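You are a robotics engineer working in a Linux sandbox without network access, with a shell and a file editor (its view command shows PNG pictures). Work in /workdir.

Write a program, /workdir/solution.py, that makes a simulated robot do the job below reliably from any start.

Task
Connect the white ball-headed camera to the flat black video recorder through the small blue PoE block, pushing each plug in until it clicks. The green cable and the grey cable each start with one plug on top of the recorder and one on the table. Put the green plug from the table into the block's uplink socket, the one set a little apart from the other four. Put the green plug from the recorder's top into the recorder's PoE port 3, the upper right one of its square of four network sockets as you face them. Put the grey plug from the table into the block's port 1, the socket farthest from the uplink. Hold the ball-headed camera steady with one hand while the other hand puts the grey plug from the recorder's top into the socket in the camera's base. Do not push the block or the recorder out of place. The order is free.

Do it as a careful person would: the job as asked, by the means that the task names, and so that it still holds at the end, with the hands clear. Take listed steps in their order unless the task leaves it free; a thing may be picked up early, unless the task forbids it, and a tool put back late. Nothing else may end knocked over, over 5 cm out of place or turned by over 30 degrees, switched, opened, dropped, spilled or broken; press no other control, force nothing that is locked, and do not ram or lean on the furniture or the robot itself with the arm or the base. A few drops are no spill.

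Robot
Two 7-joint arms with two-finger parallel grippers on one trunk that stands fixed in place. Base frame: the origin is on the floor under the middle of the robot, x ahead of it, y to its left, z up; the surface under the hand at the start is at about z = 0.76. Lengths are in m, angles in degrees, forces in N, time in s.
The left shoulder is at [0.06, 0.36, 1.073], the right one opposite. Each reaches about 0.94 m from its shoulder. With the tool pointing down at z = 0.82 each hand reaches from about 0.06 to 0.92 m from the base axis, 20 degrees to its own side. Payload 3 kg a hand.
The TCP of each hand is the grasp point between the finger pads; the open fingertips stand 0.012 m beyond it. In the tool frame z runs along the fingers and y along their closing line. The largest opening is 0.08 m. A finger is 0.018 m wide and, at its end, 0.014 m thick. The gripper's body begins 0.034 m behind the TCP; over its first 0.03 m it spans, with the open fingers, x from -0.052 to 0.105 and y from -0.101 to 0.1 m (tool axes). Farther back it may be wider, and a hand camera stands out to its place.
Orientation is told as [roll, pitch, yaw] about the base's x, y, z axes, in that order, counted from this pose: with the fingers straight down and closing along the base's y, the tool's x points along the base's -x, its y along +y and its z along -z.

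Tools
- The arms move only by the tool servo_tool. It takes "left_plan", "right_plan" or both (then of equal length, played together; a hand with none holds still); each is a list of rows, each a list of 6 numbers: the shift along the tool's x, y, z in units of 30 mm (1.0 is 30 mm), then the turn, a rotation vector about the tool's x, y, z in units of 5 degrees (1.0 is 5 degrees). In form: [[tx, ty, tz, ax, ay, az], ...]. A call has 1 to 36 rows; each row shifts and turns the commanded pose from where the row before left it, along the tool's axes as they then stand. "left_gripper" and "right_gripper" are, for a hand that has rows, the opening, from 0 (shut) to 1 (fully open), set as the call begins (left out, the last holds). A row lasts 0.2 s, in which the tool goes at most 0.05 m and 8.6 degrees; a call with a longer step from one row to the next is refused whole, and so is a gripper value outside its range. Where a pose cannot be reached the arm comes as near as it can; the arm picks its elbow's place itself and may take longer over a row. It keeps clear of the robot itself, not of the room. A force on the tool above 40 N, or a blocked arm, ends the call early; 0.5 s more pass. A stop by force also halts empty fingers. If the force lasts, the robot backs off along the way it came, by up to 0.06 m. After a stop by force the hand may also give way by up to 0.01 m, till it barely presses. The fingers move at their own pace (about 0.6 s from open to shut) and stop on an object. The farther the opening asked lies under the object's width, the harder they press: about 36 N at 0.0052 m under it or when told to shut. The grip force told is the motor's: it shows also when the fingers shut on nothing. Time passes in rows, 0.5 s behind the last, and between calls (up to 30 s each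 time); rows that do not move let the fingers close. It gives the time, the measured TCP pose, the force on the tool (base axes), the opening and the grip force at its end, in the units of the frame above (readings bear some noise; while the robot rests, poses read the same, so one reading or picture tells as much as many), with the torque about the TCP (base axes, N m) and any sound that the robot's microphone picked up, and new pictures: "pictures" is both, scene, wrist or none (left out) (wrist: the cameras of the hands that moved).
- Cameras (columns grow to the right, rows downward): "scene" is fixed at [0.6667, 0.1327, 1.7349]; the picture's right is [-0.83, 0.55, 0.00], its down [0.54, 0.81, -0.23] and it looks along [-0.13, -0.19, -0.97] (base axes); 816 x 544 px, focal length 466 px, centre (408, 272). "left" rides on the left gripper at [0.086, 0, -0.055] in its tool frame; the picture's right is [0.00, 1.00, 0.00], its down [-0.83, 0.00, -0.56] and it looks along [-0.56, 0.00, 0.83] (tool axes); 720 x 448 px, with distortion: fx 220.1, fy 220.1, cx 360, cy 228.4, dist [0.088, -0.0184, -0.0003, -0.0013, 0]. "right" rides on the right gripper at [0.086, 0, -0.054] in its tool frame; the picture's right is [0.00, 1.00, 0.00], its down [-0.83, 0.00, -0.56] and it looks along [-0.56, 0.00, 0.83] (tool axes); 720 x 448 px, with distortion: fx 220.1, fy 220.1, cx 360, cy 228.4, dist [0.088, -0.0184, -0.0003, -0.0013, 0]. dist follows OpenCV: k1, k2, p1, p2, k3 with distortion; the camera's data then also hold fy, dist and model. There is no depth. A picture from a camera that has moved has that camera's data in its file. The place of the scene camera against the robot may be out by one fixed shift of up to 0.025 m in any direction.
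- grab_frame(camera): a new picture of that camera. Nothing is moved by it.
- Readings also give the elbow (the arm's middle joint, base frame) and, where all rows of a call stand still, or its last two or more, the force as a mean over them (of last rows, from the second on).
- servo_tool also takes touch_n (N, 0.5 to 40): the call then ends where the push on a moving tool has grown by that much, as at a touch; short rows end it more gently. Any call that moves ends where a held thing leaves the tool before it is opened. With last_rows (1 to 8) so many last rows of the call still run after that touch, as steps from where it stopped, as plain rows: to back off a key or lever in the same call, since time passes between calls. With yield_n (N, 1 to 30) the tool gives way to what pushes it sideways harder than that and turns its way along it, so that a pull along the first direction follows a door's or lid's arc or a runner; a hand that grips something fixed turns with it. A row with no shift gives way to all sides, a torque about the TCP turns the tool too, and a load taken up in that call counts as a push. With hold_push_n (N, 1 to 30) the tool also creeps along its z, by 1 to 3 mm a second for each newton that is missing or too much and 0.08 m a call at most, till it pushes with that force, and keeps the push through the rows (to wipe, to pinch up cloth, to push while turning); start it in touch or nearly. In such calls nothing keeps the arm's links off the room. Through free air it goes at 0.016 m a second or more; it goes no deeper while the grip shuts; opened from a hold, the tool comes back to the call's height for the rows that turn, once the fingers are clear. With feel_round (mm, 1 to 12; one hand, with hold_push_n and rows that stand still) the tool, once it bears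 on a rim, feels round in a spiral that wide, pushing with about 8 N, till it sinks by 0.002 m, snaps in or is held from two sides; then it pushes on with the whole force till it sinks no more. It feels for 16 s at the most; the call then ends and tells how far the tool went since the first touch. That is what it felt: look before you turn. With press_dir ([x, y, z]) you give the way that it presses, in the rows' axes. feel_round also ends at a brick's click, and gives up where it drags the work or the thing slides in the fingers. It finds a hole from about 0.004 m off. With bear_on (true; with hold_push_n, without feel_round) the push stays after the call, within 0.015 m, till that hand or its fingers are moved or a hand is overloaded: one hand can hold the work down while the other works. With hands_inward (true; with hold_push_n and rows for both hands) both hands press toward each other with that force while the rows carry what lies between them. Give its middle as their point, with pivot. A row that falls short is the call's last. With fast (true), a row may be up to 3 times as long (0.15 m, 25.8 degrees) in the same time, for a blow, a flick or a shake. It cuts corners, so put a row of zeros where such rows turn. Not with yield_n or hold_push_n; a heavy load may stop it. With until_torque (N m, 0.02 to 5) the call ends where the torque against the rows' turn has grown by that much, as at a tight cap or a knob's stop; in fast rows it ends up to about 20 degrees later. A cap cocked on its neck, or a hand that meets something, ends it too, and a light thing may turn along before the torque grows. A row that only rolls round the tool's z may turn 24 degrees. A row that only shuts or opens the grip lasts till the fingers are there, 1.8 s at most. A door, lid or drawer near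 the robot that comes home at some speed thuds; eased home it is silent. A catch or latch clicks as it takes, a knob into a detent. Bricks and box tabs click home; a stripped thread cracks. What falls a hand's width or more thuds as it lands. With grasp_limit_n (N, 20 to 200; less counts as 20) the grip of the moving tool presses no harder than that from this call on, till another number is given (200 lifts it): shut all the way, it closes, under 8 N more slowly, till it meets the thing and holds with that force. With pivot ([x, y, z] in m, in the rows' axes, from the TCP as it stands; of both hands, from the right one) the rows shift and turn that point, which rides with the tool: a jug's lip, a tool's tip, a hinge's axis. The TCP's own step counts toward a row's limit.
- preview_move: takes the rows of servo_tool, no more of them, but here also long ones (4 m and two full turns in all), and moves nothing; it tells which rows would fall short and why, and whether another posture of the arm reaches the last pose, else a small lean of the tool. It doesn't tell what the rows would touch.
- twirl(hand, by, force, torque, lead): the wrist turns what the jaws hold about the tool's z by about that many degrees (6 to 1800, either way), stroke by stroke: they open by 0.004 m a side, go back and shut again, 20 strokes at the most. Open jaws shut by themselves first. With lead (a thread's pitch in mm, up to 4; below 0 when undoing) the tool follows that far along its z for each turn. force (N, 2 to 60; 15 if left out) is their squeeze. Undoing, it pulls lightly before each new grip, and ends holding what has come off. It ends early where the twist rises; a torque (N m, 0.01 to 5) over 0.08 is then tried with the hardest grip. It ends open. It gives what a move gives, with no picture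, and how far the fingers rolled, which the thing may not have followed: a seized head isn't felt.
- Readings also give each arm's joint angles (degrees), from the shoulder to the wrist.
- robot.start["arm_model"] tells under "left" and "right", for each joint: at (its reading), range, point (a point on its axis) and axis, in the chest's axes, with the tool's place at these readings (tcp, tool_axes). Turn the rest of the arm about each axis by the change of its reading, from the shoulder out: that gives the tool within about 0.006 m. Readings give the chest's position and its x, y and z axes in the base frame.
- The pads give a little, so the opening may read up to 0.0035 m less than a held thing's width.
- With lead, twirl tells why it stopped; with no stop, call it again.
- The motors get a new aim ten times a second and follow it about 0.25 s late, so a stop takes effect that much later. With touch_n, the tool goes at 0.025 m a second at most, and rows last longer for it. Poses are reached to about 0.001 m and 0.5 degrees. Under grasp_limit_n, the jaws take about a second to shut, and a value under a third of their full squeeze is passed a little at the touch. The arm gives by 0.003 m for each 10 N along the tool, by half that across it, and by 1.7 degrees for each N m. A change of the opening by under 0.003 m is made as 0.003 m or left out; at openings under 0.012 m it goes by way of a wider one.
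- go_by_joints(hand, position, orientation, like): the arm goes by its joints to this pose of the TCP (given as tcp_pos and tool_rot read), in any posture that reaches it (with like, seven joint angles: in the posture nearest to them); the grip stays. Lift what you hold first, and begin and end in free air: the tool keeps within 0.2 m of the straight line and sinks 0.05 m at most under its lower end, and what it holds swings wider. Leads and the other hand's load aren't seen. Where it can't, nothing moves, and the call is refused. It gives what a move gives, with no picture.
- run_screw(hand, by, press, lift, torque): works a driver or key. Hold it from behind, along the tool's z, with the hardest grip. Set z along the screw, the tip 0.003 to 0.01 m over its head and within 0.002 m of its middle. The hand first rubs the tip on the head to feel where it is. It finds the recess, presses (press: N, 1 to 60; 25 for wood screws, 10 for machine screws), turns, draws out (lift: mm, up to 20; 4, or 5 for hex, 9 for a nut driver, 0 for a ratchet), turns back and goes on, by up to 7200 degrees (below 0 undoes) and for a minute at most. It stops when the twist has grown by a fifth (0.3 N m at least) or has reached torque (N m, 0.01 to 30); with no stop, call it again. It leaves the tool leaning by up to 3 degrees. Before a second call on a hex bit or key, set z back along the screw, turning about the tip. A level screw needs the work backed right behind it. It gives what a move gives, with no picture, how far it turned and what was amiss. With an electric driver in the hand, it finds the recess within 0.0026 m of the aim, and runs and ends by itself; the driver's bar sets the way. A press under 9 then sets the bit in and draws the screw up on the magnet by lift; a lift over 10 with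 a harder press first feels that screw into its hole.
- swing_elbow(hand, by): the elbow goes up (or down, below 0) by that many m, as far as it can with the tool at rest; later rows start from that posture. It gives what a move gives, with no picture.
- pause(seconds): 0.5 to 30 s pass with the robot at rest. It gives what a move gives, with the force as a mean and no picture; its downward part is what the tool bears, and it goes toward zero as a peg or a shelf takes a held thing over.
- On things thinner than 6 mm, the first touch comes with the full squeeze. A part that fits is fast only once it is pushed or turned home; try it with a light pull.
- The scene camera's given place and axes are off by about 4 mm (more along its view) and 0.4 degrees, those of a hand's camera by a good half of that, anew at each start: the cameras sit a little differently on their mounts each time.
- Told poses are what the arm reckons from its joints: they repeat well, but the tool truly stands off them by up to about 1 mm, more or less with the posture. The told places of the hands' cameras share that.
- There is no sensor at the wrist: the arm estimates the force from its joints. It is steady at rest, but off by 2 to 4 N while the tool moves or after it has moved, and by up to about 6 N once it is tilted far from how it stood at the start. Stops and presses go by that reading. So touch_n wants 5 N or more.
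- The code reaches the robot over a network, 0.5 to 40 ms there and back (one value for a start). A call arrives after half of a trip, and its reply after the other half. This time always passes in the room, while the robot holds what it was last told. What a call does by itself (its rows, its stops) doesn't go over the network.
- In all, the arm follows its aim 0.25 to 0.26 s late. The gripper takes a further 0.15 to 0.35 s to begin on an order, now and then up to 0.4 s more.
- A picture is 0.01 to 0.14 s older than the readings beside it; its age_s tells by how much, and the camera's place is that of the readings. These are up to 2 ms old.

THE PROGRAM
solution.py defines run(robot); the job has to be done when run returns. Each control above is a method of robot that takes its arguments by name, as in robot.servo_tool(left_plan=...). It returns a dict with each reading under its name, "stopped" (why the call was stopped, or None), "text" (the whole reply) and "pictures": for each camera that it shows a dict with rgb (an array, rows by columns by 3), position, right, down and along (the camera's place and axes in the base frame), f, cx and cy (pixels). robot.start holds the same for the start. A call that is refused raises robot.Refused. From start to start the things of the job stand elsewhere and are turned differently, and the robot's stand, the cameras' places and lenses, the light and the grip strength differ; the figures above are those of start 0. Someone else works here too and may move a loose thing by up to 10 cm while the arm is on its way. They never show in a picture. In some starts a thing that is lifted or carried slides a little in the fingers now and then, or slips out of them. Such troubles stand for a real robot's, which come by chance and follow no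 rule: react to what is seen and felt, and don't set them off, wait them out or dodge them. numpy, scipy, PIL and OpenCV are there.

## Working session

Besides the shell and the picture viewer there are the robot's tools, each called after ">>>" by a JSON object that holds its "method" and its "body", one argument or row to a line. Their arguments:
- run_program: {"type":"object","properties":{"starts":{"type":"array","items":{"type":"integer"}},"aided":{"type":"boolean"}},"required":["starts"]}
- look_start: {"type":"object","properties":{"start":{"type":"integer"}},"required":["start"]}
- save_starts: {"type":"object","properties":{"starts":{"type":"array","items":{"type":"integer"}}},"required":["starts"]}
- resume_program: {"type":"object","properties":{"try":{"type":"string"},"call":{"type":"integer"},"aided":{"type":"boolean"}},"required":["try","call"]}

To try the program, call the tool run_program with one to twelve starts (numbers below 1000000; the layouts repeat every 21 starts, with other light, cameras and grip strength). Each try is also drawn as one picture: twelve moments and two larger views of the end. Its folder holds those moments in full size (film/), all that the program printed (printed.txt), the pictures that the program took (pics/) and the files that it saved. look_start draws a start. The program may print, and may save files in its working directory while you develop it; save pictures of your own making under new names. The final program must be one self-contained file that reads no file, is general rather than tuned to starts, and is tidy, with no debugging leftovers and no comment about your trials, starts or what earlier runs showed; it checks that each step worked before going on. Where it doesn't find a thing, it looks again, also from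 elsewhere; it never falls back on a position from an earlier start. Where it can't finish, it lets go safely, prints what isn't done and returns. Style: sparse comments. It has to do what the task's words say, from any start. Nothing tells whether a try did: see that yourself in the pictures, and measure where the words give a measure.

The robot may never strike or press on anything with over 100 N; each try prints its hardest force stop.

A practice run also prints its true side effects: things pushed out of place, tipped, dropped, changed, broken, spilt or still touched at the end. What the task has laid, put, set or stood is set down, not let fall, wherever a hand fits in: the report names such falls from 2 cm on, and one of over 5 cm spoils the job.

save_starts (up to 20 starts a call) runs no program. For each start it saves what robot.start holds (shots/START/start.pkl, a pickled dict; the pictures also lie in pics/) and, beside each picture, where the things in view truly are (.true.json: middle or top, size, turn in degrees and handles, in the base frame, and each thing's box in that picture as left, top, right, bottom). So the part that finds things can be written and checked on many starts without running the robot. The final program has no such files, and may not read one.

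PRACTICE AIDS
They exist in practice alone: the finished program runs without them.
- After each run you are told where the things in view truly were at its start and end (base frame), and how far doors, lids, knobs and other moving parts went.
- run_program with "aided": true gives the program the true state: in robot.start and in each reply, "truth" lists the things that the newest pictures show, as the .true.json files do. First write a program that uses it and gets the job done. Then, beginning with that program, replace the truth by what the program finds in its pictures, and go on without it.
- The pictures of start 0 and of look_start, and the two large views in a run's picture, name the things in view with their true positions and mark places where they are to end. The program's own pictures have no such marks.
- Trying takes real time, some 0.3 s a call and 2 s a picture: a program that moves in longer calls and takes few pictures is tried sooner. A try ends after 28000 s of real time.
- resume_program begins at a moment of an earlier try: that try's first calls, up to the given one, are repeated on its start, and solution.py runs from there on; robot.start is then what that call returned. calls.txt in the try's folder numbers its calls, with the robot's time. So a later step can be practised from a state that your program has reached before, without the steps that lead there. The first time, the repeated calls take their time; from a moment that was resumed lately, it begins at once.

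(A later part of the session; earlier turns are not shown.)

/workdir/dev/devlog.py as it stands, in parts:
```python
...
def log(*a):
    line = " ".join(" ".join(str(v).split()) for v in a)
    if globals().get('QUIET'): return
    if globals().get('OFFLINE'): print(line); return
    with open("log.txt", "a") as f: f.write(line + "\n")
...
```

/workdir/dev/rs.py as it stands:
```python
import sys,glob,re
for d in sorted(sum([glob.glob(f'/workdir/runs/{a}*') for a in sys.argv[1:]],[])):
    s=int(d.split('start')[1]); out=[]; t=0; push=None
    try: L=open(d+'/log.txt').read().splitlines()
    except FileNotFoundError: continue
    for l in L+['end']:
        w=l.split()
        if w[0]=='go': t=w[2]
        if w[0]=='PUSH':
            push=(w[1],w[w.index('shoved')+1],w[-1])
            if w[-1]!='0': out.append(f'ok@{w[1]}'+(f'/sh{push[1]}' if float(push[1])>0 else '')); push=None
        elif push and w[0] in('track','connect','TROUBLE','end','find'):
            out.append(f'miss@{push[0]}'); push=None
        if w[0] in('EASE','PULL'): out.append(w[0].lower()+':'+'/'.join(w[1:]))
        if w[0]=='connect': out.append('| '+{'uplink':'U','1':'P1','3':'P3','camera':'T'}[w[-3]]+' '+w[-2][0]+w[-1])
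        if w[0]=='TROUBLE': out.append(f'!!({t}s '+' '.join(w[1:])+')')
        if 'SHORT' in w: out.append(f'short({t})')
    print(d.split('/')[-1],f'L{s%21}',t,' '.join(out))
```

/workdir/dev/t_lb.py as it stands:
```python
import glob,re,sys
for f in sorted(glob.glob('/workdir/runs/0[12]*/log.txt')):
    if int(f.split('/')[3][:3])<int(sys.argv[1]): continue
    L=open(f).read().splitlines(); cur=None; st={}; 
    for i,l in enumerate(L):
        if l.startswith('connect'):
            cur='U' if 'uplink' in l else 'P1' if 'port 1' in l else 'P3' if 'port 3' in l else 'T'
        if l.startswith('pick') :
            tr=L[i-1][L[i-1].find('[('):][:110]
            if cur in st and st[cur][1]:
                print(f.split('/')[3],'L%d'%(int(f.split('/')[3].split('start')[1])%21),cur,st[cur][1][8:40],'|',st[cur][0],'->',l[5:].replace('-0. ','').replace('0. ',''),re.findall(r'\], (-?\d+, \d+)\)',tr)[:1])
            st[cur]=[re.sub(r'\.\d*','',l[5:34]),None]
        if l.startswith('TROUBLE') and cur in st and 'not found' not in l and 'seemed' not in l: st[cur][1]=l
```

>>> {"method": "run_program", "body": {
  "starts": [113,127,126,117,120,121],
  "aided": true
}}

```text
start 113: the program ran to its end; ended at 647 s after 275 calls; force stops 0; side effects: none; picture: runs/034_start113/film.png
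truly, at the start (base frame, m): second green network plug middle [0.72, 0.13, 0.765], turned -90.0 degrees; poe block uplink port middle [0.843, 0.159, 0.774], turned -90.0 degrees; first green network plug middle [0.692, -0.356, 0.813], turned -55.0 degrees; second grey network plug middle [0.69, 0.24, 0.765], turned -90.0 degrees; first poe block port middle [0.843, 0.249, 0.774], turned -90.0 degrees; turret camera middle [0.625, -0.01, 0.776], turned -163.0 degrees; first grey network plug middle [0.67, -0.23, 0.812], turned -90.0 degrees; turret camera network port middle [0.612, 0.033, 0.771], turned -163.0 degrees; recorder poe adapter lead middle [0.541, 0.317, 0.765]; camera adapter lead middle [0.582, 0.327, 0.771]; recorder poe power plug middle [0.5, 0.36, 0.765], turned 180.0 degrees; recorder poe adapter middle [0.58, 0.474, 0.809], turned -90.0 degrees; camera power plug middle [0.67, 0.34, 0.765], turned 180.0 degrees; second grey network plug latch middle [0.704, 0.24, 0.77], turned to -0.0 degrees (shut 0.0, open 8.0); first left outlet switch middle [0.536, 0.49, 0.801], turned to 12.0 degrees (shut -12.0, open 12.0); grey network cable middle [0.556, -0.192, 0.769]
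truly, at the end (base frame, m): second green network plug middle [0.826, 0.159, 0.773], turned -90.0 degrees; poe block uplink port middle [0.843, 0.159, 0.774], turned -90.0 degrees; first green network plug middle [0.61, -0.304, 0.79], turned -55.0 degrees; third poe port middle [0.625, -0.294, 0.791], turned -55.0 degrees; second grey network plug middle [0.826, 0.249, 0.773], turned -90.0 degrees; turret camera middle [0.625, -0.009, 0.776], turned -162.0 degrees; first grey network plug middle [0.816, 0.204, 0.778], turned -106.0 degrees; first left outlet switch middle [0.536, 0.49, 0.801], turned to 12.0 degrees (shut -12.0, open 12.0); recorder poe adapter middle [0.58, 0.474, 0.809], turned -90.0 degrees; recorder poe power plug middle [0.5, 0.36, 0.765], turned 180.0 degrees; recorder poe adapter lead middle [0.541, 0.317, 0.765]; camera adapter lead middle [0.583, 0.327, 0.771]; second left outlet switch middle [0.676, 0.49, 0.801], turned to 12.0 degrees (shut -12.0, open 12.0); camera power plug middle [0.67, 0.34, 0.765], turned 180.0 degrees; camera adapter middle [0.72, 0.478, 0.805], turned -90.0 degrees; alarm input terminal block middle [0.743, -0.493, 0.791], turned -55.0 degrees
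truly, parts that move: second grey network plug latch turns from 0 (shut) to 8 (open) degrees: -0 at the start, -0 to -0 on the way, -0 at the end; first left outlet switch turns from -12 (shut) to 12 (open) degrees: 12 at the start, 12 to 12 on the way, 12 at the end; second green network plug latch turns from 0 (shut) to 8 (open) degrees: -0 at the start, -0 to -0 on the way, -0 at the end; turret camera head turns from 0 (shut) to 60 (open) degrees: -0 at the start, -1 to -0 on the way, -1 at the end; first blue network plug latch turns from 0 (shut) to 8 (open) degrees: -0 at the start, -0 to -0 on the way, -0 at the end; first grey network plug latch turns from 0 (shut) to 8 (open) degrees: -0 at the start, -0 to -0 on the way, -0 at the end; first green network plug latch turns from 0 (shut) to 8 (open) degrees: -0 at the start, -0 to -0 on the way, -0 at the end; second blue network plug latch turns from 0 (shut) to 8 (open) degrees: -0 at the start, -0 to -0 on the way, -0 at the end
Trouble with the green plug from the recorder in its port 3: forced.
Trouble with the grey plug from the recorder in the camera: forced.
Trouble with the grey plug from the recorder in the camera: the plug is not where it seemed to be.
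Trouble with the grey plug from the recorder in the camera: the plug is not where it seemed to be.
Trouble with the grey plug from the recorder in the camera: the plug is not where it seemed to be.
Trouble with the grey plug from the recorder in the camera: the plug is not where it seemed to be.
Trouble with the grey plug from the recorder in the camera: the plug is not where it seemed to be.
Trouble with the grey plug from the recorder in the camera: the plug or its socket was not found.
Trouble with the grey plug from the recorder in the camera: the plug is not where it seemed to be.
NOT done: the grey plug from the recorder in the camera

start 127: the program ran to its end; ended at 967 s after 374 calls; force stops 0; side effects: none; picture: runs/034_start127/film.png
truly, at the start (base frame, m): second green network plug middle [0.72, 0.13, 0.765], turned -90.0 degrees; poe block uplink port middle [0.843, 0.159, 0.774], turned -90.0 degrees; first green network plug middle [0.692, -0.356, 0.813], turned -55.0 degrees; third poe port middle [0.625, -0.294, 0.791], turned -55.0 degrees; second grey network plug middle [0.69, 0.24, 0.765], turned -90.0 degrees; first poe block port middle [0.843, 0.249, 0.774], turned -90.0 degrees; turret camera middle [0.604, -0.022, 0.776], turned 85.0 degrees; first grey network plug middle [0.67, -0.23, 0.812], turned -90.0 degrees; first grey network plug latch middle [0.683, -0.23, 0.817], turned to -0.0 degrees (shut 0.0, open 8.0); grey network cable middle [0.593, -0.192, 0.78]; first green network plug latch middle [0.702, -0.348, 0.819], turned to -0.0 degrees (shut 0.0, open 8.0); turret camera head middle [0.597, -0.021, 0.817], turned to -0.0 degrees (shut 0.0, open 60.0); camera adapter lead middle [0.588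, 0.32, 0.771]; recorder poe adapter lead middle [0.541, 0.318, 0.765]; green network cable middle [0.762, -0.18, 0.789]; second grey network plug latch middle [0.704, 0.24, 0.77], turned to -0.0 degrees (shut 0.0, open 8.0)
truly, at the end (base frame, m): second green network plug middle [0.827, 0.159, 0.773], turned -90.0 degrees; poe block uplink port middle [0.845, 0.159, 0.774], turned -90.0 degrees; first green network plug middle [0.653, -0.351, 0.811], turned -47.0 degrees; third poe port middle [0.625, -0.294, 0.791], turned -55.0 degrees; second grey network plug middle [0.826, 0.249, 0.773], turned -90.0 degrees; first poe block port middle [0.844, 0.249, 0.774], turned -90.0 degrees; turret camera middle [0.604, -0.022, 0.776], turned 85.0 degrees; first grey network plug middle [0.73, -0.203, 0.822], turned -81.0 degrees; first left outlet switch middle [0.536, 0.49, 0.801], turned to 12.0 degrees (shut -12.0, open 12.0); recorder poe adapter middle [0.58, 0.474, 0.809], turned -90.0 degrees; recorder poe power plug middle [0.5, 0.36, 0.765], turned 180.0 degrees; recorder poe adapter lead middle [0.541, 0.318, 0.765]; camera adapter lead middle [0.588, 0.32, 0.771]; first green network plug latch middle [0.66, -0.343, 0.821], turned to -0.0 degrees (shut 0.0, open 8.0); second left outlet switch middle [0.676, 0.49, 0.801], turned to 12.0 degrees (shut -12.0, open 12.0); camera power plug middle [0.67, 0.34, 0.765], turned 180.0 degrees
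truly, parts that move: first grey network plug latch turns from 0 (shut) to 8 (open) degrees: -0 at the start, -0 to -0 on the way, -0 at the end; first green network plug latch turns from 0 (shut) to 8 (open) degrees: -0 at the start, -0 to -0 on the way, -0 at the end; turret camera head turns from 0 (shut) to 60 (open) degrees: -0 at the start, -0.1 to -0 on the way, -0.1 at the end; second grey network plug latch turns from 0 (shut) to 8 (open) degrees: -0 at the start, -0 to -0 on the way, -0 at the end; second green network plug latch turns from 0 (shut) to 8 (open) degrees: -0 at the start, -0 to -0 on the way, -0 at the end; first blue network plug latch turns from 0 (shut) to 8 (open) degrees: -0 at the start, -0 to -0 on the way, -0 at the end; second blue network plug latch turns from 0 (shut) to 8 (open) degrees: -0 at the start, -0 to -0 on the way, -0 at the end; second left outlet switch turns from -12 (shut) to 12 (open) degrees: 12 at the start, 12 to 12 on the way, 12 at the end
Trouble with the green plug from the recorder in its port 3: forced.
Trouble with the grey plug from the recorder in the camera: forced.
Trouble with the green plug from the recorder in its port 3: the plug or its socket was not found.
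Trouble with the grey plug from the recorder in the camera: the plug is not to be made out in the fingers.
Trouble with the green plug from the recorder in its port 3: no hand reaches both the plug and its socket.
Trouble with the grey plug from the recorder in the camera: the plug is not where it seemed to be.
Trouble with the green plug from the recorder in its port 3: the plug or its socket was not found.
Trouble with the grey plug from the recorder in the camera: the plug is not where it seemed to be.
Trouble with the green plug from the recorder in its port 3: the plug or its socket was not found.
Trouble with the grey plug from the recorder in the camera: no hand reaches both the plug and its socket.
Trouble with the green plug from the recorder in its port 3: the plug or its socket was not found.
Trouble with the grey plug from the recorder in the camera: no hand reaches both the plug and its socket.
Trouble with the green plug from the recorder in its port 3: no hand reaches both the plug and its socket.
Trouble with the grey plug from the recorder in the camera: no hand reaches both the plug and its socket.
Trouble with the green plug from the recorder in its port 3: the plug or its socket was not found.
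Trouble with the grey plug from the recorder in the camera: no hand reaches both the plug and its socket.
NOT done: the green plug from the recorder in its port 3
NOT done: the grey plug from the recorder in the camera

start 126: the program ran to its end; ended at 573 s after 275 calls; force stops 0; side effects: none; picture: runs/034_start126/film.png
truly, at the start (base frame, m): second green network plug middle [0.72, 0.13, 0.765], turned -90.0 degrees; poe block uplink port middle [0.843, 0.159, 0.774], turned -90.0 degrees; first green network plug middle [0.691, -0.356, 0.813], turned -55.0 degrees; second grey network plug middle [0.691, 0.24, 0.765], turned -90.0 degrees; first poe block port middle [0.843, 0.249, 0.774], turned -90.0 degrees; turret camera middle [0.616, -0.022, 0.776], turned -85.0 degrees; first grey network plug middle [0.67, -0.23, 0.812], turned -90.0 degrees; turret camera network port middle [0.572, -0.026, 0.771], turned -85.0 degrees; camera adapter lead middle [0.584, 0.321, 0.771]; recorder poe adapter lead middle [0.541, 0.317, 0.765]; second grey network plug latch middle [0.704, 0.24, 0.77], turned to -0.0 degrees (shut 0.0, open 8.0); camera power plug middle [0.67, 0.34, 0.765], turned 180.0 degrees; recorder poe power plug middle [0.5, 0.36, 0.765], turned 180.0 degrees; recorder poe adapter middle [0.58, 0.474, 0.809], turned -90.0 degrees; second green network plug latch middle [0.733, 0.13, 0.77], turned to -0.0 degrees (shut 0.0, open 8.0); first left outlet switch middle [0.536, 0.49, 0.801], turned to 12.0 degrees (shut -12.0, open 12.0)
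truly, at the end (base frame, m): second green network plug middle [0.826, 0.159, 0.773], turned -90.0 degrees; poe block uplink port middle [0.844, 0.158, 0.774], turned -90.0 degrees; first green network plug middle [0.61, -0.304, 0.79], turned -55.0 degrees; third poe port middle [0.625, -0.294, 0.791], turned -55.0 degrees; second grey network plug middle [0.827, 0.249, 0.773], turned -90.0 degrees; first poe block port middle [0.844, 0.248, 0.774], turned -90.0 degrees; turret camera middle [0.616, -0.021, 0.776], turned -84.0 degrees; first grey network plug middle [0.554, -0.028, 0.77], turned -84.0 degrees; turret camera network port middle [0.571, -0.026, 0.771], turned -84.0 degrees; recorder poe power plug middle [0.5, 0.36, 0.765], turned 180.0 degrees; recorder poe adapter lead middle [0.541, 0.317, 0.765]; camera adapter lead middle [0.584, 0.321, 0.771]; camera power plug middle [0.67, 0.34, 0.765], turned 180.0 degrees; alarm input terminal block middle [0.743, -0.493, 0.791], turned -55.0 degrees; grey network cable middle [0.525, -0.087, 0.77]; video recorder middle [0.804, -0.326, 0.783], turned -55.0 degrees
truly, parts that move: second grey network plug latch turns from 0 (shut) to 8 (open) degrees: -0 at the start, -0 to -0 on the way, -0 at the end; second green network plug latch turns from 0 (shut) to 8 (open) degrees: -0 at the start, -0 to -0 on the way, -0 at the end; first left outlet switch turns from -12 (shut) to 12 (open) degrees: 12 at the start, 12 to 12 on the way, 12 at the end; turret camera head turns from 0 (shut) to 60 (open) degrees: -0 at the start, -0.6 to -0 on the way, -0.6 at the end; first blue network plug latch turns from 0 (shut) to 8 (open) degrees: -0 at the start, -0 to -0 on the way, -0 at the end; first grey network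 plug latch turns from 0 (shut) to 8 (open) degrees: -0 at the start, -0 to -0 on the way, -0 at the end; first green network plug latch turns from 0 (shut) to 8 (open) degrees: -0 at the start, -0 to -0 on the way, -0 at the end; second blue network plug latch turns from 0 (shut) to 8 (open) degrees: -0 at the start, -0 to -0 on the way, -0 at the end
Trouble with the green plug from the recorder in its port 3: forced.
Trouble with the grey plug from the recorder in the camera: forced.
Trouble with the grey plug from the recorder in the camera: the plug sits badly in the fingers.
Trouble with the grey plug from the recorder in the camera: the plug sits badly in the fingers.

start 117: the program ran to its end; ended at 379 s after 182 calls; force stops 0; side effects: none; picture: runs/034_start117/film.png
truly, at the start (base frame, m): second green network plug middle [0.82, 0.18, 0.765], turned -90.0 degrees; poe block uplink port middle [0.943, 0.209, 0.774], turned -90.0 degrees; first green network plug middle [0.792, -0.306, 0.813], turned -55.0 degrees; third poe port middle [0.725, -0.244, 0.791], turned -55.0 degrees; second grey network plug middle [0.79, 0.29, 0.765], turned -90.0 degrees; first poe block port middle [0.943, 0.299, 0.774], turned -90.0 degrees; turret camera middle [0.71, 0.02, 0.776], turned -90.0 degrees; first grey network plug middle [0.77, -0.18, 0.812], turned -90.0 degrees; turret camera network port middle [0.666, 0.02, 0.771], turned -90.0 degrees; first grey network plug latch middle [0.783, -0.18, 0.816], turned to -0.0 degrees (shut 0.0, open 8.0); first green network plug latch middle [0.802, -0.298, 0.818], turned to -0.0 degrees (shut 0.0, open 8.0); recorder poe power plug middle [0.6, 0.41, 0.765], turned 180.0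 degrees; recorder poe adapter lead middle [0.641, 0.367, 0.765]; turret camera head middle [0.717, 0.02, 0.817], turned to -0.0 degrees (shut 0.0, open 60.0); camera adapter lead middle [0.69, 0.373, 0.771]; recorder poe adapter middle [0.68, 0.524, 0.809], turned -90.0 degrees
truly, at the end (base frame, m): second green network plug middle [0.928, 0.208, 0.773], turned -90.0 degrees; first green network plug middle [0.71, -0.254, 0.79], turned -55.0 degrees; third poe port middle [0.725, -0.244, 0.791], turned -55.0 degrees; second grey network plug middle [0.927, 0.298, 0.773], turned -90.0 degrees; turret camera middle [0.71, 0.021, 0.776], turned -90.0 degrees; first grey network plug middle [0.648, 0.021, 0.77], turned -90.0 degrees; turret camera network port middle [0.666, 0.021, 0.771], turned -90.0 degrees; recorder poe power plug middle [0.6, 0.41, 0.765], turned 180.0 degrees; first left outlet switch middle [0.636, 0.54, 0.801], turned to 12.0 degrees (shut -12.0, open 12.0); recorder poe adapter lead middle [0.641, 0.367, 0.765]; recorder poe adapter middle [0.68, 0.524, 0.809], turned -90.0 degrees; camera adapter lead middle [0.69, 0.373, 0.771]; camera power plug middle [0.77, 0.39, 0.765], turned 180.0 degrees; camera lead splitter middle [0.455, -0.76, 0.765], turned -90.0 degrees; camera network lead middle [0.42, -0.78, 0.771]; camera adapter middle [0.82, 0.528, 0.805], turned -90.0 degrees
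truly, parts that move: first grey network plug latch turns from 0 (shut) to 8 (open) degrees: -0 at the start, -0 to -0 on the way, -0 at the end; first green network plug latch turns from 0 (shut) to 8 (open) degrees: -0 at the start, -0 to -0 on the way, -0 at the end; turret camera head turns from 0 (shut) to 60 (open) degrees: -0 at the start, -0.2 to -0 on the way, -0.1 at the end; second grey network plug latch turns from 0 (shut) to 8 (open) degrees: -0 at the start, -0 to -0 on the way, -0 at the end; second green network plug latch turns from 0 (shut) to 8 (open) degrees: -0 at the start, -0 to -0 on the way, -0 at the end; first blue network plug latch turns from 0 (shut) to 8 (open) degrees: -0 at the start, -0 to -0 on the way, -0 at the end; second blue network plug latch turns from 0 (shut) to 8 (open) degrees: -0 at the start, -0 to -0 on the way, -0 at the end; first left outlet switch turns from -12 (shut) to 12 (open) degrees: 12 at the start, 12 to 12 on the way, 12 at the end
Trouble with the green plug from the recorder in its port 3: forced.
Trouble with the grey plug from the recorder in the camera: forced.

start 120: the program ran to its end; ended at 718 s after 303 calls; force stops 0; side effects: none; picture: runs/034_start120/film.png
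truly, at the start (base frame, m): second green network plug middle [0.77, 0.28, 0.765], turned -90.0 degrees; poe block uplink port middle [0.893, 0.309, 0.774], turned -90.0 degrees; first green network plug middle [0.742, -0.206, 0.813], turned -55.0 degrees; third poe port middle [0.675, -0.144, 0.791], turned -55.0 degrees; second grey network plug middle [0.74, 0.39, 0.765], turned -90.0 degrees; first poe block port middle [0.893, 0.399, 0.774], turned -90.0 degrees; turret camera middle [0.66, 0.12, 0.776], turned -90.0 degrees; first grey network plug middle [0.72, -0.08, 0.812], turned -90.0 degrees; turret camera network port middle [0.616, 0.12, 0.771], turned -90.0 degrees; first grey network plug latch middle [0.734, -0.08, 0.816], turned to -0.0 degrees (shut 0.0, open 8.0); first green network plug latch middle [0.752, -0.198, 0.818], turned to -0.0 degrees (shut 0.0, open 8.0); turret camera head middle [0.667, 0.12, 0.817], turned to -0.0 degrees (shut 0.0, open 60.0); recorder poe adapter lead middle [0.591, 0.468, 0.765]; camera adapter lead middle [0.64, 0.473, 0.771]; recorder poe power plug middle [0.55, 0.51, 0.765], turned 180.0 degrees; grey network cable middle [0.67, 0.1, 0.768]
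truly, at the end (base frame, m): second green network plug middle [0.877, 0.309, 0.773], turned -90.0 degrees; poe block uplink port middle [0.895, 0.309, 0.774], turned -90.0 degrees; first green network plug middle [0.661, -0.154, 0.79], turned -55.0 degrees; third poe port middle [0.675, -0.144, 0.791], turned -55.0 degrees; second grey network plug middle [0.877, 0.399, 0.773], turned -90.0 degrees; first poe block port middle [0.895, 0.399, 0.774], turned -90.0 degrees; turret camera middle [0.659, 0.12, 0.776], turned -90.0 degrees; first grey network plug middle [0.707, -0.037, 0.809], turned -124.0 degrees; turret camera network port middle [0.615, 0.12, 0.771], turned -90.0 degrees; recorder poe power plug middle [0.55, 0.51, 0.765], turned 180.0 degrees; recorder poe adapter lead middle [0.591, 0.468, 0.765]; camera adapter lead middle [0.64, 0.473, 0.771]; first left outlet switch middle [0.586, 0.64, 0.801], turned to 12.0 degrees (shut -12.0, open 12.0); recorder poe adapter middle [0.63, 0.624, 0.809], turned -90.0 degrees; camera lead splitter middle [0.405, -0.66, 0.765], turned -90.0 degrees; camera power lead middle [0.398, -0.681, 0.766]
truly, parts that move: first grey network plug latch turns from 0 (shut) to 8 (open) degrees: -0 at the start, -0 to -0 on the way, -0 at the end; first green network plug latch turns from 0 (shut) to 8 (open) degrees: -0 at the start, -0 to -0 on the way, -0 at the end; turret camera head turns from 0 (shut) to 60 (open) degrees: -0 at the start, -0 to -0 on the way, -0 at the end; second green network plug latch turns from 0 (shut) to 8 (open) degrees: -0 at the start, -0 to -0 on the way, -0 at the end; second grey network plug latch turns from 0 (shut) to 8 (open) degrees: -0 at the start, -0 to -0 on the way, -0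 at the end; first blue network plug latch turns from 0 (shut) to 8 (open) degrees: -0 at the start, -0 to -0 on the way, -0 at the end; second blue network plug latch turns from 0 (shut) to 8 (open) degrees: -0 at the start, -0 to -0 on the way, -0 at the end; first left outlet switch turns from -12 (shut) to 12 (open) degrees: 12 at the start, 12 to 12 on the way, 12 at the end
Trouble with the green plug from the recorder in its port 3: forced.
Trouble with the grey plug from the recorder in the camera: forced.
Trouble with the grey plug from the recorder in the camera: no hand reaches both the plug and its socket.
Trouble with the grey plug from the recorder in the camera: the plug is not where it seemed to be.
Trouble with the grey plug from the recorder in the camera: the fingers did not close on the plug's boot.
Trouble with the grey plug from the recorder in the camera: the plug is not where it seemed to be.
Trouble with the grey plug from the recorder in the camera: the fingers did not close on the plug's boot.
Trouble with the grey plug from the recorder in the camera: the plug is not where it seemed to be.
Trouble with the grey plug from the recorder in the camera: the plug is not where it seemed to be.
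NOT done: the grey plug from the recorder in the camera

start 121: the program ran to its end; ended at 377 s after 182 calls; force stops 0; side effects: none; picture: runs/034_start121/film.png
truly, at the start (base frame, m): second green network plug middle [0.72, 0.18, 0.765], turned -90.0 degrees; poe block uplink port middle [0.843, 0.209, 0.774], turned -90.0 degrees; first green network plug middle [0.692, -0.306, 0.813], turned -55.0 degrees; second grey network plug middle [0.69, 0.29, 0.765], turned -90.0 degrees; first poe block port middle [0.843, 0.299, 0.774], turned -90.0 degrees; turret camera middle [0.61, 0.02, 0.776], turned -90.0 degrees; first grey network plug middle [0.67, -0.18, 0.812], turned -90.0 degrees; turret camera network port middle [0.566, 0.02, 0.771], turned -90.0 degrees; first grey network plug latch middle [0.683, -0.18, 0.816], turned to -0.0 degrees (shut 0.0, open 8.0); first green network plug latch middle [0.702, -0.298, 0.818], turned to -0.0 degrees (shut 0.0, open 8.0); turret camera head middle [0.617, 0.02, 0.817], turned to -0.0 degrees (shut 0.0, open 60.0); green network cable middle [0.759, -0.128, 0.79]; grey network cable middle [0.62, 0.0, 0.768]; recorder poe adapter lead middle [0.541, 0.367, 0.765]; recorder poe power plug middle [0.5, 0.41, 0.765], turned 180.0 degrees; camera adapter lead middle [0.59, 0.373, 0.771]
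truly, at the end (base frame, m): second green network plug middle [0.827, 0.208, 0.773], turned -89.0 degrees; first green network plug middle [0.61, -0.254, 0.79], turned -55.0 degrees; third poe port middle [0.625, -0.244, 0.791], turned -55.0 degrees; second grey network plug middle [0.826, 0.298, 0.773], turned -89.0 degrees; first poe block port middle [0.844, 0.298, 0.774], turned -89.0 degrees; turret camera middle [0.609, 0.019, 0.776], turned -90.0 degrees; first grey network plug middle [0.547, 0.019, 0.77], turned -90.0 degrees; turret camera network port middle [0.565, 0.019, 0.771], turned -90.0 degrees; recorder poe power plug middle [0.5, 0.41, 0.765], turned 180.0 degrees; first left outlet switch middle [0.536, 0.54, 0.801], turned to 12.0 degrees (shut -12.0, open 12.0); recorder poe adapter middle [0.58, 0.524, 0.809], turned -90.0 degrees; recorder poe adapter lead middle [0.541, 0.367, 0.765]; camera adapter lead middle [0.59, 0.373, 0.771]; camera power plug middle [0.67, 0.39, 0.765], turned 180.0 degrees; second left outlet switch middle [0.676, 0.54, 0.801], turned to 12.0 degrees (shut -12.0, open 12.0); camera adapter middle [0.72, 0.528, 0.805], turned -90.0 degrees
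truly, parts that move: first grey network plug latch turns from 0 (shut) to 8 (open) degrees: -0 at the start, -0 to 3.6 on the way, -0 at the end; first green network plug latch turns from 0 (shut) to 8 (open) degrees: -0 at the start, -0 to -0 on the way, -0 at the end; turret camera head turns from 0 (shut) to 60 (open) degrees: -0 at the start, -0.4 to -0 on the way, -0.4 at the end; second grey network plug latch turns from 0 (shut) to 8 (open) degrees: -0 at the start, -0 to -0 on the way, -0 at the end; second green network plug latch turns from 0 (shut) to 8 (open) degrees: -0 at the start, -0 to -0 on the way, -0 at the end; first blue network plug latch turns from 0 (shut) to 8 (open) degrees: -0 at the start, -0 to -0 on the way, -0 at the end; second blue network plug latch turns from 0 (shut) to 8 (open) degrees: -0 at the start, -0 to -0 on the way, -0 at the end; first left outlet switch turns from -12 (shut) to 12 (open) degrees: 12 at the start, 12 to 12 on the way, 12 at the end
Trouble with the green plug from the recorder in its port 3: forced.
Trouble with the grey plug from the recorder in the camera: forced.
```

```bash
cd /workdir; python3 dev/rs.py 034 | cut -c1-500; python3 dev/t_lb.py 34 | cut -c1-190; sed -i 's/0\[12\]\*/0[1-9]*/' dev/t_lb.py; python3 dev/t_lb.py 34 | cut -c1-190
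```

```text
034_start113 L8 647.4 | U l14 ok@14/sh0.2 | P1 l14 ok@14/sh0.6 | P3 r14 !!(140.9s forced) | T l21 !!(210.3s forced) | P3 r14 ok@14 | T l20 !!(331.1s the plug is not where it seemed to be) | T l20 !!(372.4s the plug is not where it seemed to be) | T l29 !!(423.3s the plug is not where it seemed to be) | T l20 !!(472.9s the plug is not where it seemed to be) | T l20 !!(534.1s the plug is not where it seemed to be) !!(583.2s the plug or its socket was not found) | T l20 !!(636.8s the plug is not wh
034_start117 L12 379.2 | U l29 ok@14/sh1.7 | P1 l24 ok@14/sh0.2 | P3 r14 !!(141.2s forced) | T r20 !!(211.2s forced) | P3 r14 ok@14 | T r20 ok@14
034_start120 L15 718.3 | U l14 ok@14/sh1.1 | P1 l14 ok@14/sh1.2 | P3 r14 !!(138.6s forced) | T r20 !!(208.8s forced) | P3 r14 ok@14 !!(319.1s no hand reaches both the plug and its socket) | T r20 !!(371.2s the plug is not where it seemed to be) | T r15 !!(444.8s the fingers did not close on the plug's boot) | T r20 !!(510.3s the plug is not where it seemed to be) | T r20 !!(577.5s the fingers did not close on the plug's boot) | T r20 !!(642.7s the plug is not where it seemed to be) | T r20 !!(70
034_start121 L16 377.2 | U l14 ok@14/sh0.8 | P1 l14 ok@14 | P3 r14 !!(139.6s forced) | T r20 !!(209.4s forced) | P3 r14 ok@14 | T r20 ok@14
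034_start126 L0 573.0 | U l14 ok@14/sh1.4 | P1 l14 ok@14 | P3 r14 !!(138.5s forced) | T r20 !!(207.2s forced) | P3 r14 ok@14 | T r20 ease:12.3/0 pull:5.8 miss@17 !!(370.9s the plug sits badly in the fingers) short(393.4) | T r2 !!(452.3s the plug sits badly in the fingers) short(475.2) | T r20 ok@14
034_start127 L1 966.6 | U l14 ok@14/sh1.7 | P1 l14 ok@14/sh0.4 | P3 r14 !!(142.3s forced) | T r20 !!(209.4s forced) !!(280.8s the plug or its socket was not found) | T r20 !!(346.6s the plug is not to be made out in the fingers) !!(416.7s no hand reaches both the plug and its socket) | T r-10 !!(473.0s the plug is not where it seemed to be) !!(523.6s the plug or its socket was not found) | T r20 !!(580.2s the plug is not where it seemed to be) !!(630.6s the plug or its socket was not found) !!(6
034_start113 L8 P3 forced | [ 691 -356 812 36 -> [ 691.51 -355.43 812.14 14.22 ] 0.88 green ['14, 96']
034_start113 L8 T forced | [ 668 -229 811 0  -> [737.02 222.42 764.92 43.62 ] 0.45 grey ['0, 90']
034_start117 L12 P3 forced | [ 791 -305 811 35 -> [ 791.63 -305.57 811.79 12.88 ] 0.85 green ['13, 96']
034_start117 L12 T forced | [ 769 -179 811 -0  -> [ 759.85 -157.05 811.24 -36.78 ] 0.91 grey ['-37, 90']
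034_start120 L15 P3 forced | [ 742 -205 811 35 -> [ 741.59 -205.29 811.7 13.17 ] 0.85 green ['13, 96']
034_start120 L15 T forced | [720 -79 810 -0 -0 -> [ 741.68 -576.84 764.92 -89.42 ] 0.6 grey []
034_start120 L15 T the fingers did not close on the | [ 764 -597 764 -177 -> [ 777.63 -521.12 764.72 -3.59 ] 0.66 grey ['180, 90']
034_start120 L15 T the fingers did not close on the | [ 777 -521 765 -3 0 -> [ 764.39 -519.69 765.1 -177.96 ] 0.63 grey ['90, 90']
034_start121 L16 P3 forced | [ 691 -305 811 34  -> [ 693.55 -305.49 811.86 11.69 ] 0.86 green ['12, 96']
034_start121 L16 T forced | [ 669 -179 811 -0 -> [ 661.74 -176.37 811.34 -41.09 ] 0.9 grey ['-41, 89']
034_start126 L0 P3 forced | [ 691 -355 811 35 -> [ 692.04 -355.86 811.9 13.04 ] 0.88 green ['13, 96']
034_start126 L0 T forced | [ 669 -229 811 -0 -> [ 663.41 -205.38 811.74 -48.68 ] 0.91 grey ['-49, 92']
034_start126 L0 T the plug sits badly in the finge | [ 663 -205 811 -48 -> [ 652.97 -153.5 765.15 -27.71 ] 0.92 grey ['-28, 87']
034_start126 L0 T the plug sits badly in the finge | [ 652 -153 765 -27 -> [ 654.17 -220.6 811.71 -46.48 ] 0.91 grey ['-47, 92']
034_start127 L1 T forced | [ 667 -229 811 -4 -> [ 695.01 -195.86 811.84 -6.11 ] 0.87 grey ['-8, 74']
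034_start127 L1 T no hand reaches both the plug an | [ 695 -195 811 -6 -> [757.43 -97.59 765.16 124.06 ] 0.04 None []
```

```bash
cd /workdir; cat > dev/t_sl.py <<'E'
import glob,re,sys
n=0
for f in sorted(glob.glob('/workdir/runs/0*/log.txt')):
    run=f.split('/')[3]
    if int(run[:3]) not in (25,26,27,28,29): continue
    n+=1
    L=open(f).read().splitlines(); cur=None; pic=''; since=0
    for i,l in enumerate(L):
        if l.startswith('connect'): cur='U' if 'uplink' in l else 'P1' if 'port 1' in l else 'P3' if 'port 3' in l else 'T'
        if l.startswith('grasp'): since=0
        if l.startswith('PIC'): pic=l
        if l.startswith('held'):
            since+=1
            v=[float(x) for x in l[l.index('[')+1:l.index(']')].split()]
            sc=[float(x) for x in l.split()[-2:]]
            if since>1 and (abs(v[4])>4 or abs(v[2])>2) and sc[0]>0.45 and sc[1]>0.55:
                nxt=[x for x in L[i+1:i+14] if x.startswith(('grip','TROUBLE'))][:2]
                print(run,cur,since,'dz %.1f pitch %.1f'%(v[2],v[4]),sc,re.findall(r"(?:grey|green) plug', \[.*?\], (-?\d+, \d+)",pic)[:1],' / '.join(x[:28] for x in nxt))
        if l.startswith('TROUBLE') and 'slipped' in l: print(run,cur,'SLIPPED',since)
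print(n)
E
python3 dev/t_sl.py | cut -c1-170
```

```text
026_start12 U 2 dz -0.9 pitch 5.8 [0.48, 0.73] ['-1, 95'] grip 26 5.4 4.7 -1.2 / grip 26 6.1 4.8 -1.1
026_start16 P1 4 dz 0.2 pitch 7.3 [0.83, 1.0] ['0, 97'] grip 4 -2.8 4.4 -2.7
026_start16 T 2 dz 1.0 pitch 20.0 [0.78, 0.86] ['-1, 112'] grip 15 15.8 4.7 0.6 / TROUBLE the plug sits badly 
026_start16 T 2 dz 0.4 pitch 4.4 [0.67, 0.79] ['0, 94'] grip 15 -2.6 5.1 -2.2 / grip 15 -2.5 5.1 -2.1
027_start75 T SLIPPED 1
027_start76 U 2 dz -2.0 pitch 20.4 [0.63, 0.79] ['1, 110'] grip 5 11.9 3.7 0.7 / TROUBLE the plug sits badly 
027_start76 P3 2 dz -0.9 pitch 8.5 [0.78, 0.93] ['36, 100'] grip 4 2.6 5.1 0.4 / TROUBLE the plug sits badly 
027_start78 T 4 dz 1.7 pitch -4.2 [0.65, 0.82] ['0, 89'] grip 15 -5.2 4.5 -6.5 / TROUBLE the plug sits badly 
027_start79 P1 SLIPPED 1
027_start79 T SLIPPED 1
027_start79 T SLIPPED 1
027_start86 P3 2 dz -0.6 pitch 8.5 [0.8, 0.86] ['35, 99'] grip 4 4.0 4.1 -0.3 / grip 4 3.2 4.1 -0.8
027_start88 U 4 dz -0.9 pitch -6.8 [0.57, 0.83] ['-1, 89'] grip 27 -1.1 5.0 -3.7
028_start109 P1 4 dz 1.5 pitch -4.5 [0.55, 0.83] ['0, 85'] grip 22 -4.5 4.6 -3.4
028_start75 P1 SLIPPED 1
028_start75 P1 3 dz -3.0 pitch 21.1 [0.46, 0.64] ['0, 114'] grip 22 -2.6 4.6 -4.3 / grip 22 20.3 5.2 5.2
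028_start75 P1 4 dz -4.2 pitch 22.9 [0.65, 0.77] ['0, 112'] grip 22 20.3 5.2 5.2 / TROUBLE the plug sits badly 
028_start96 T 2 dz 0.5 pitch 4.5 [0.67, 0.94] ['0, 95'] grip 15 -1.6 4.8 -3.7 / grip 15 -3.5 4.8 -4.9
029_start117 U 2 dz -2.6 pitch 18.1 [0.48, 0.8] ['2, 112'] grip 27 0.7 5.3 -3.4 / grip 27 22.1 6.3 3.0
029_start117 U 3 dz -1.2 pitch 26.7 [0.49, 0.62] ['2, 112'] grip 27 0.7 5.3 -3.4 / grip 27 22.1 6.3 3.0
029_start117 U 4 dz -1.9 pitch 21.4 [0.69, 0.88] ['2, 112'] grip 27 22.1 6.3 3.0 / TROUBLE the plug sits badly 
029_start117 P1 5 dz 0.4 pitch 4.3 [0.6, 0.93] ['-4, 94'] grip 25 7.7 4.9 -3.0 / TROUBLE the plug sits badly 
029_start117 P3 3 dz 0.0 pitch 4.8 [0.82, 1.0] ['35, 95'] grip 4 -1.4 4.3 -2.4 / grip 4 -1.5 4.3 -2.5
35
```

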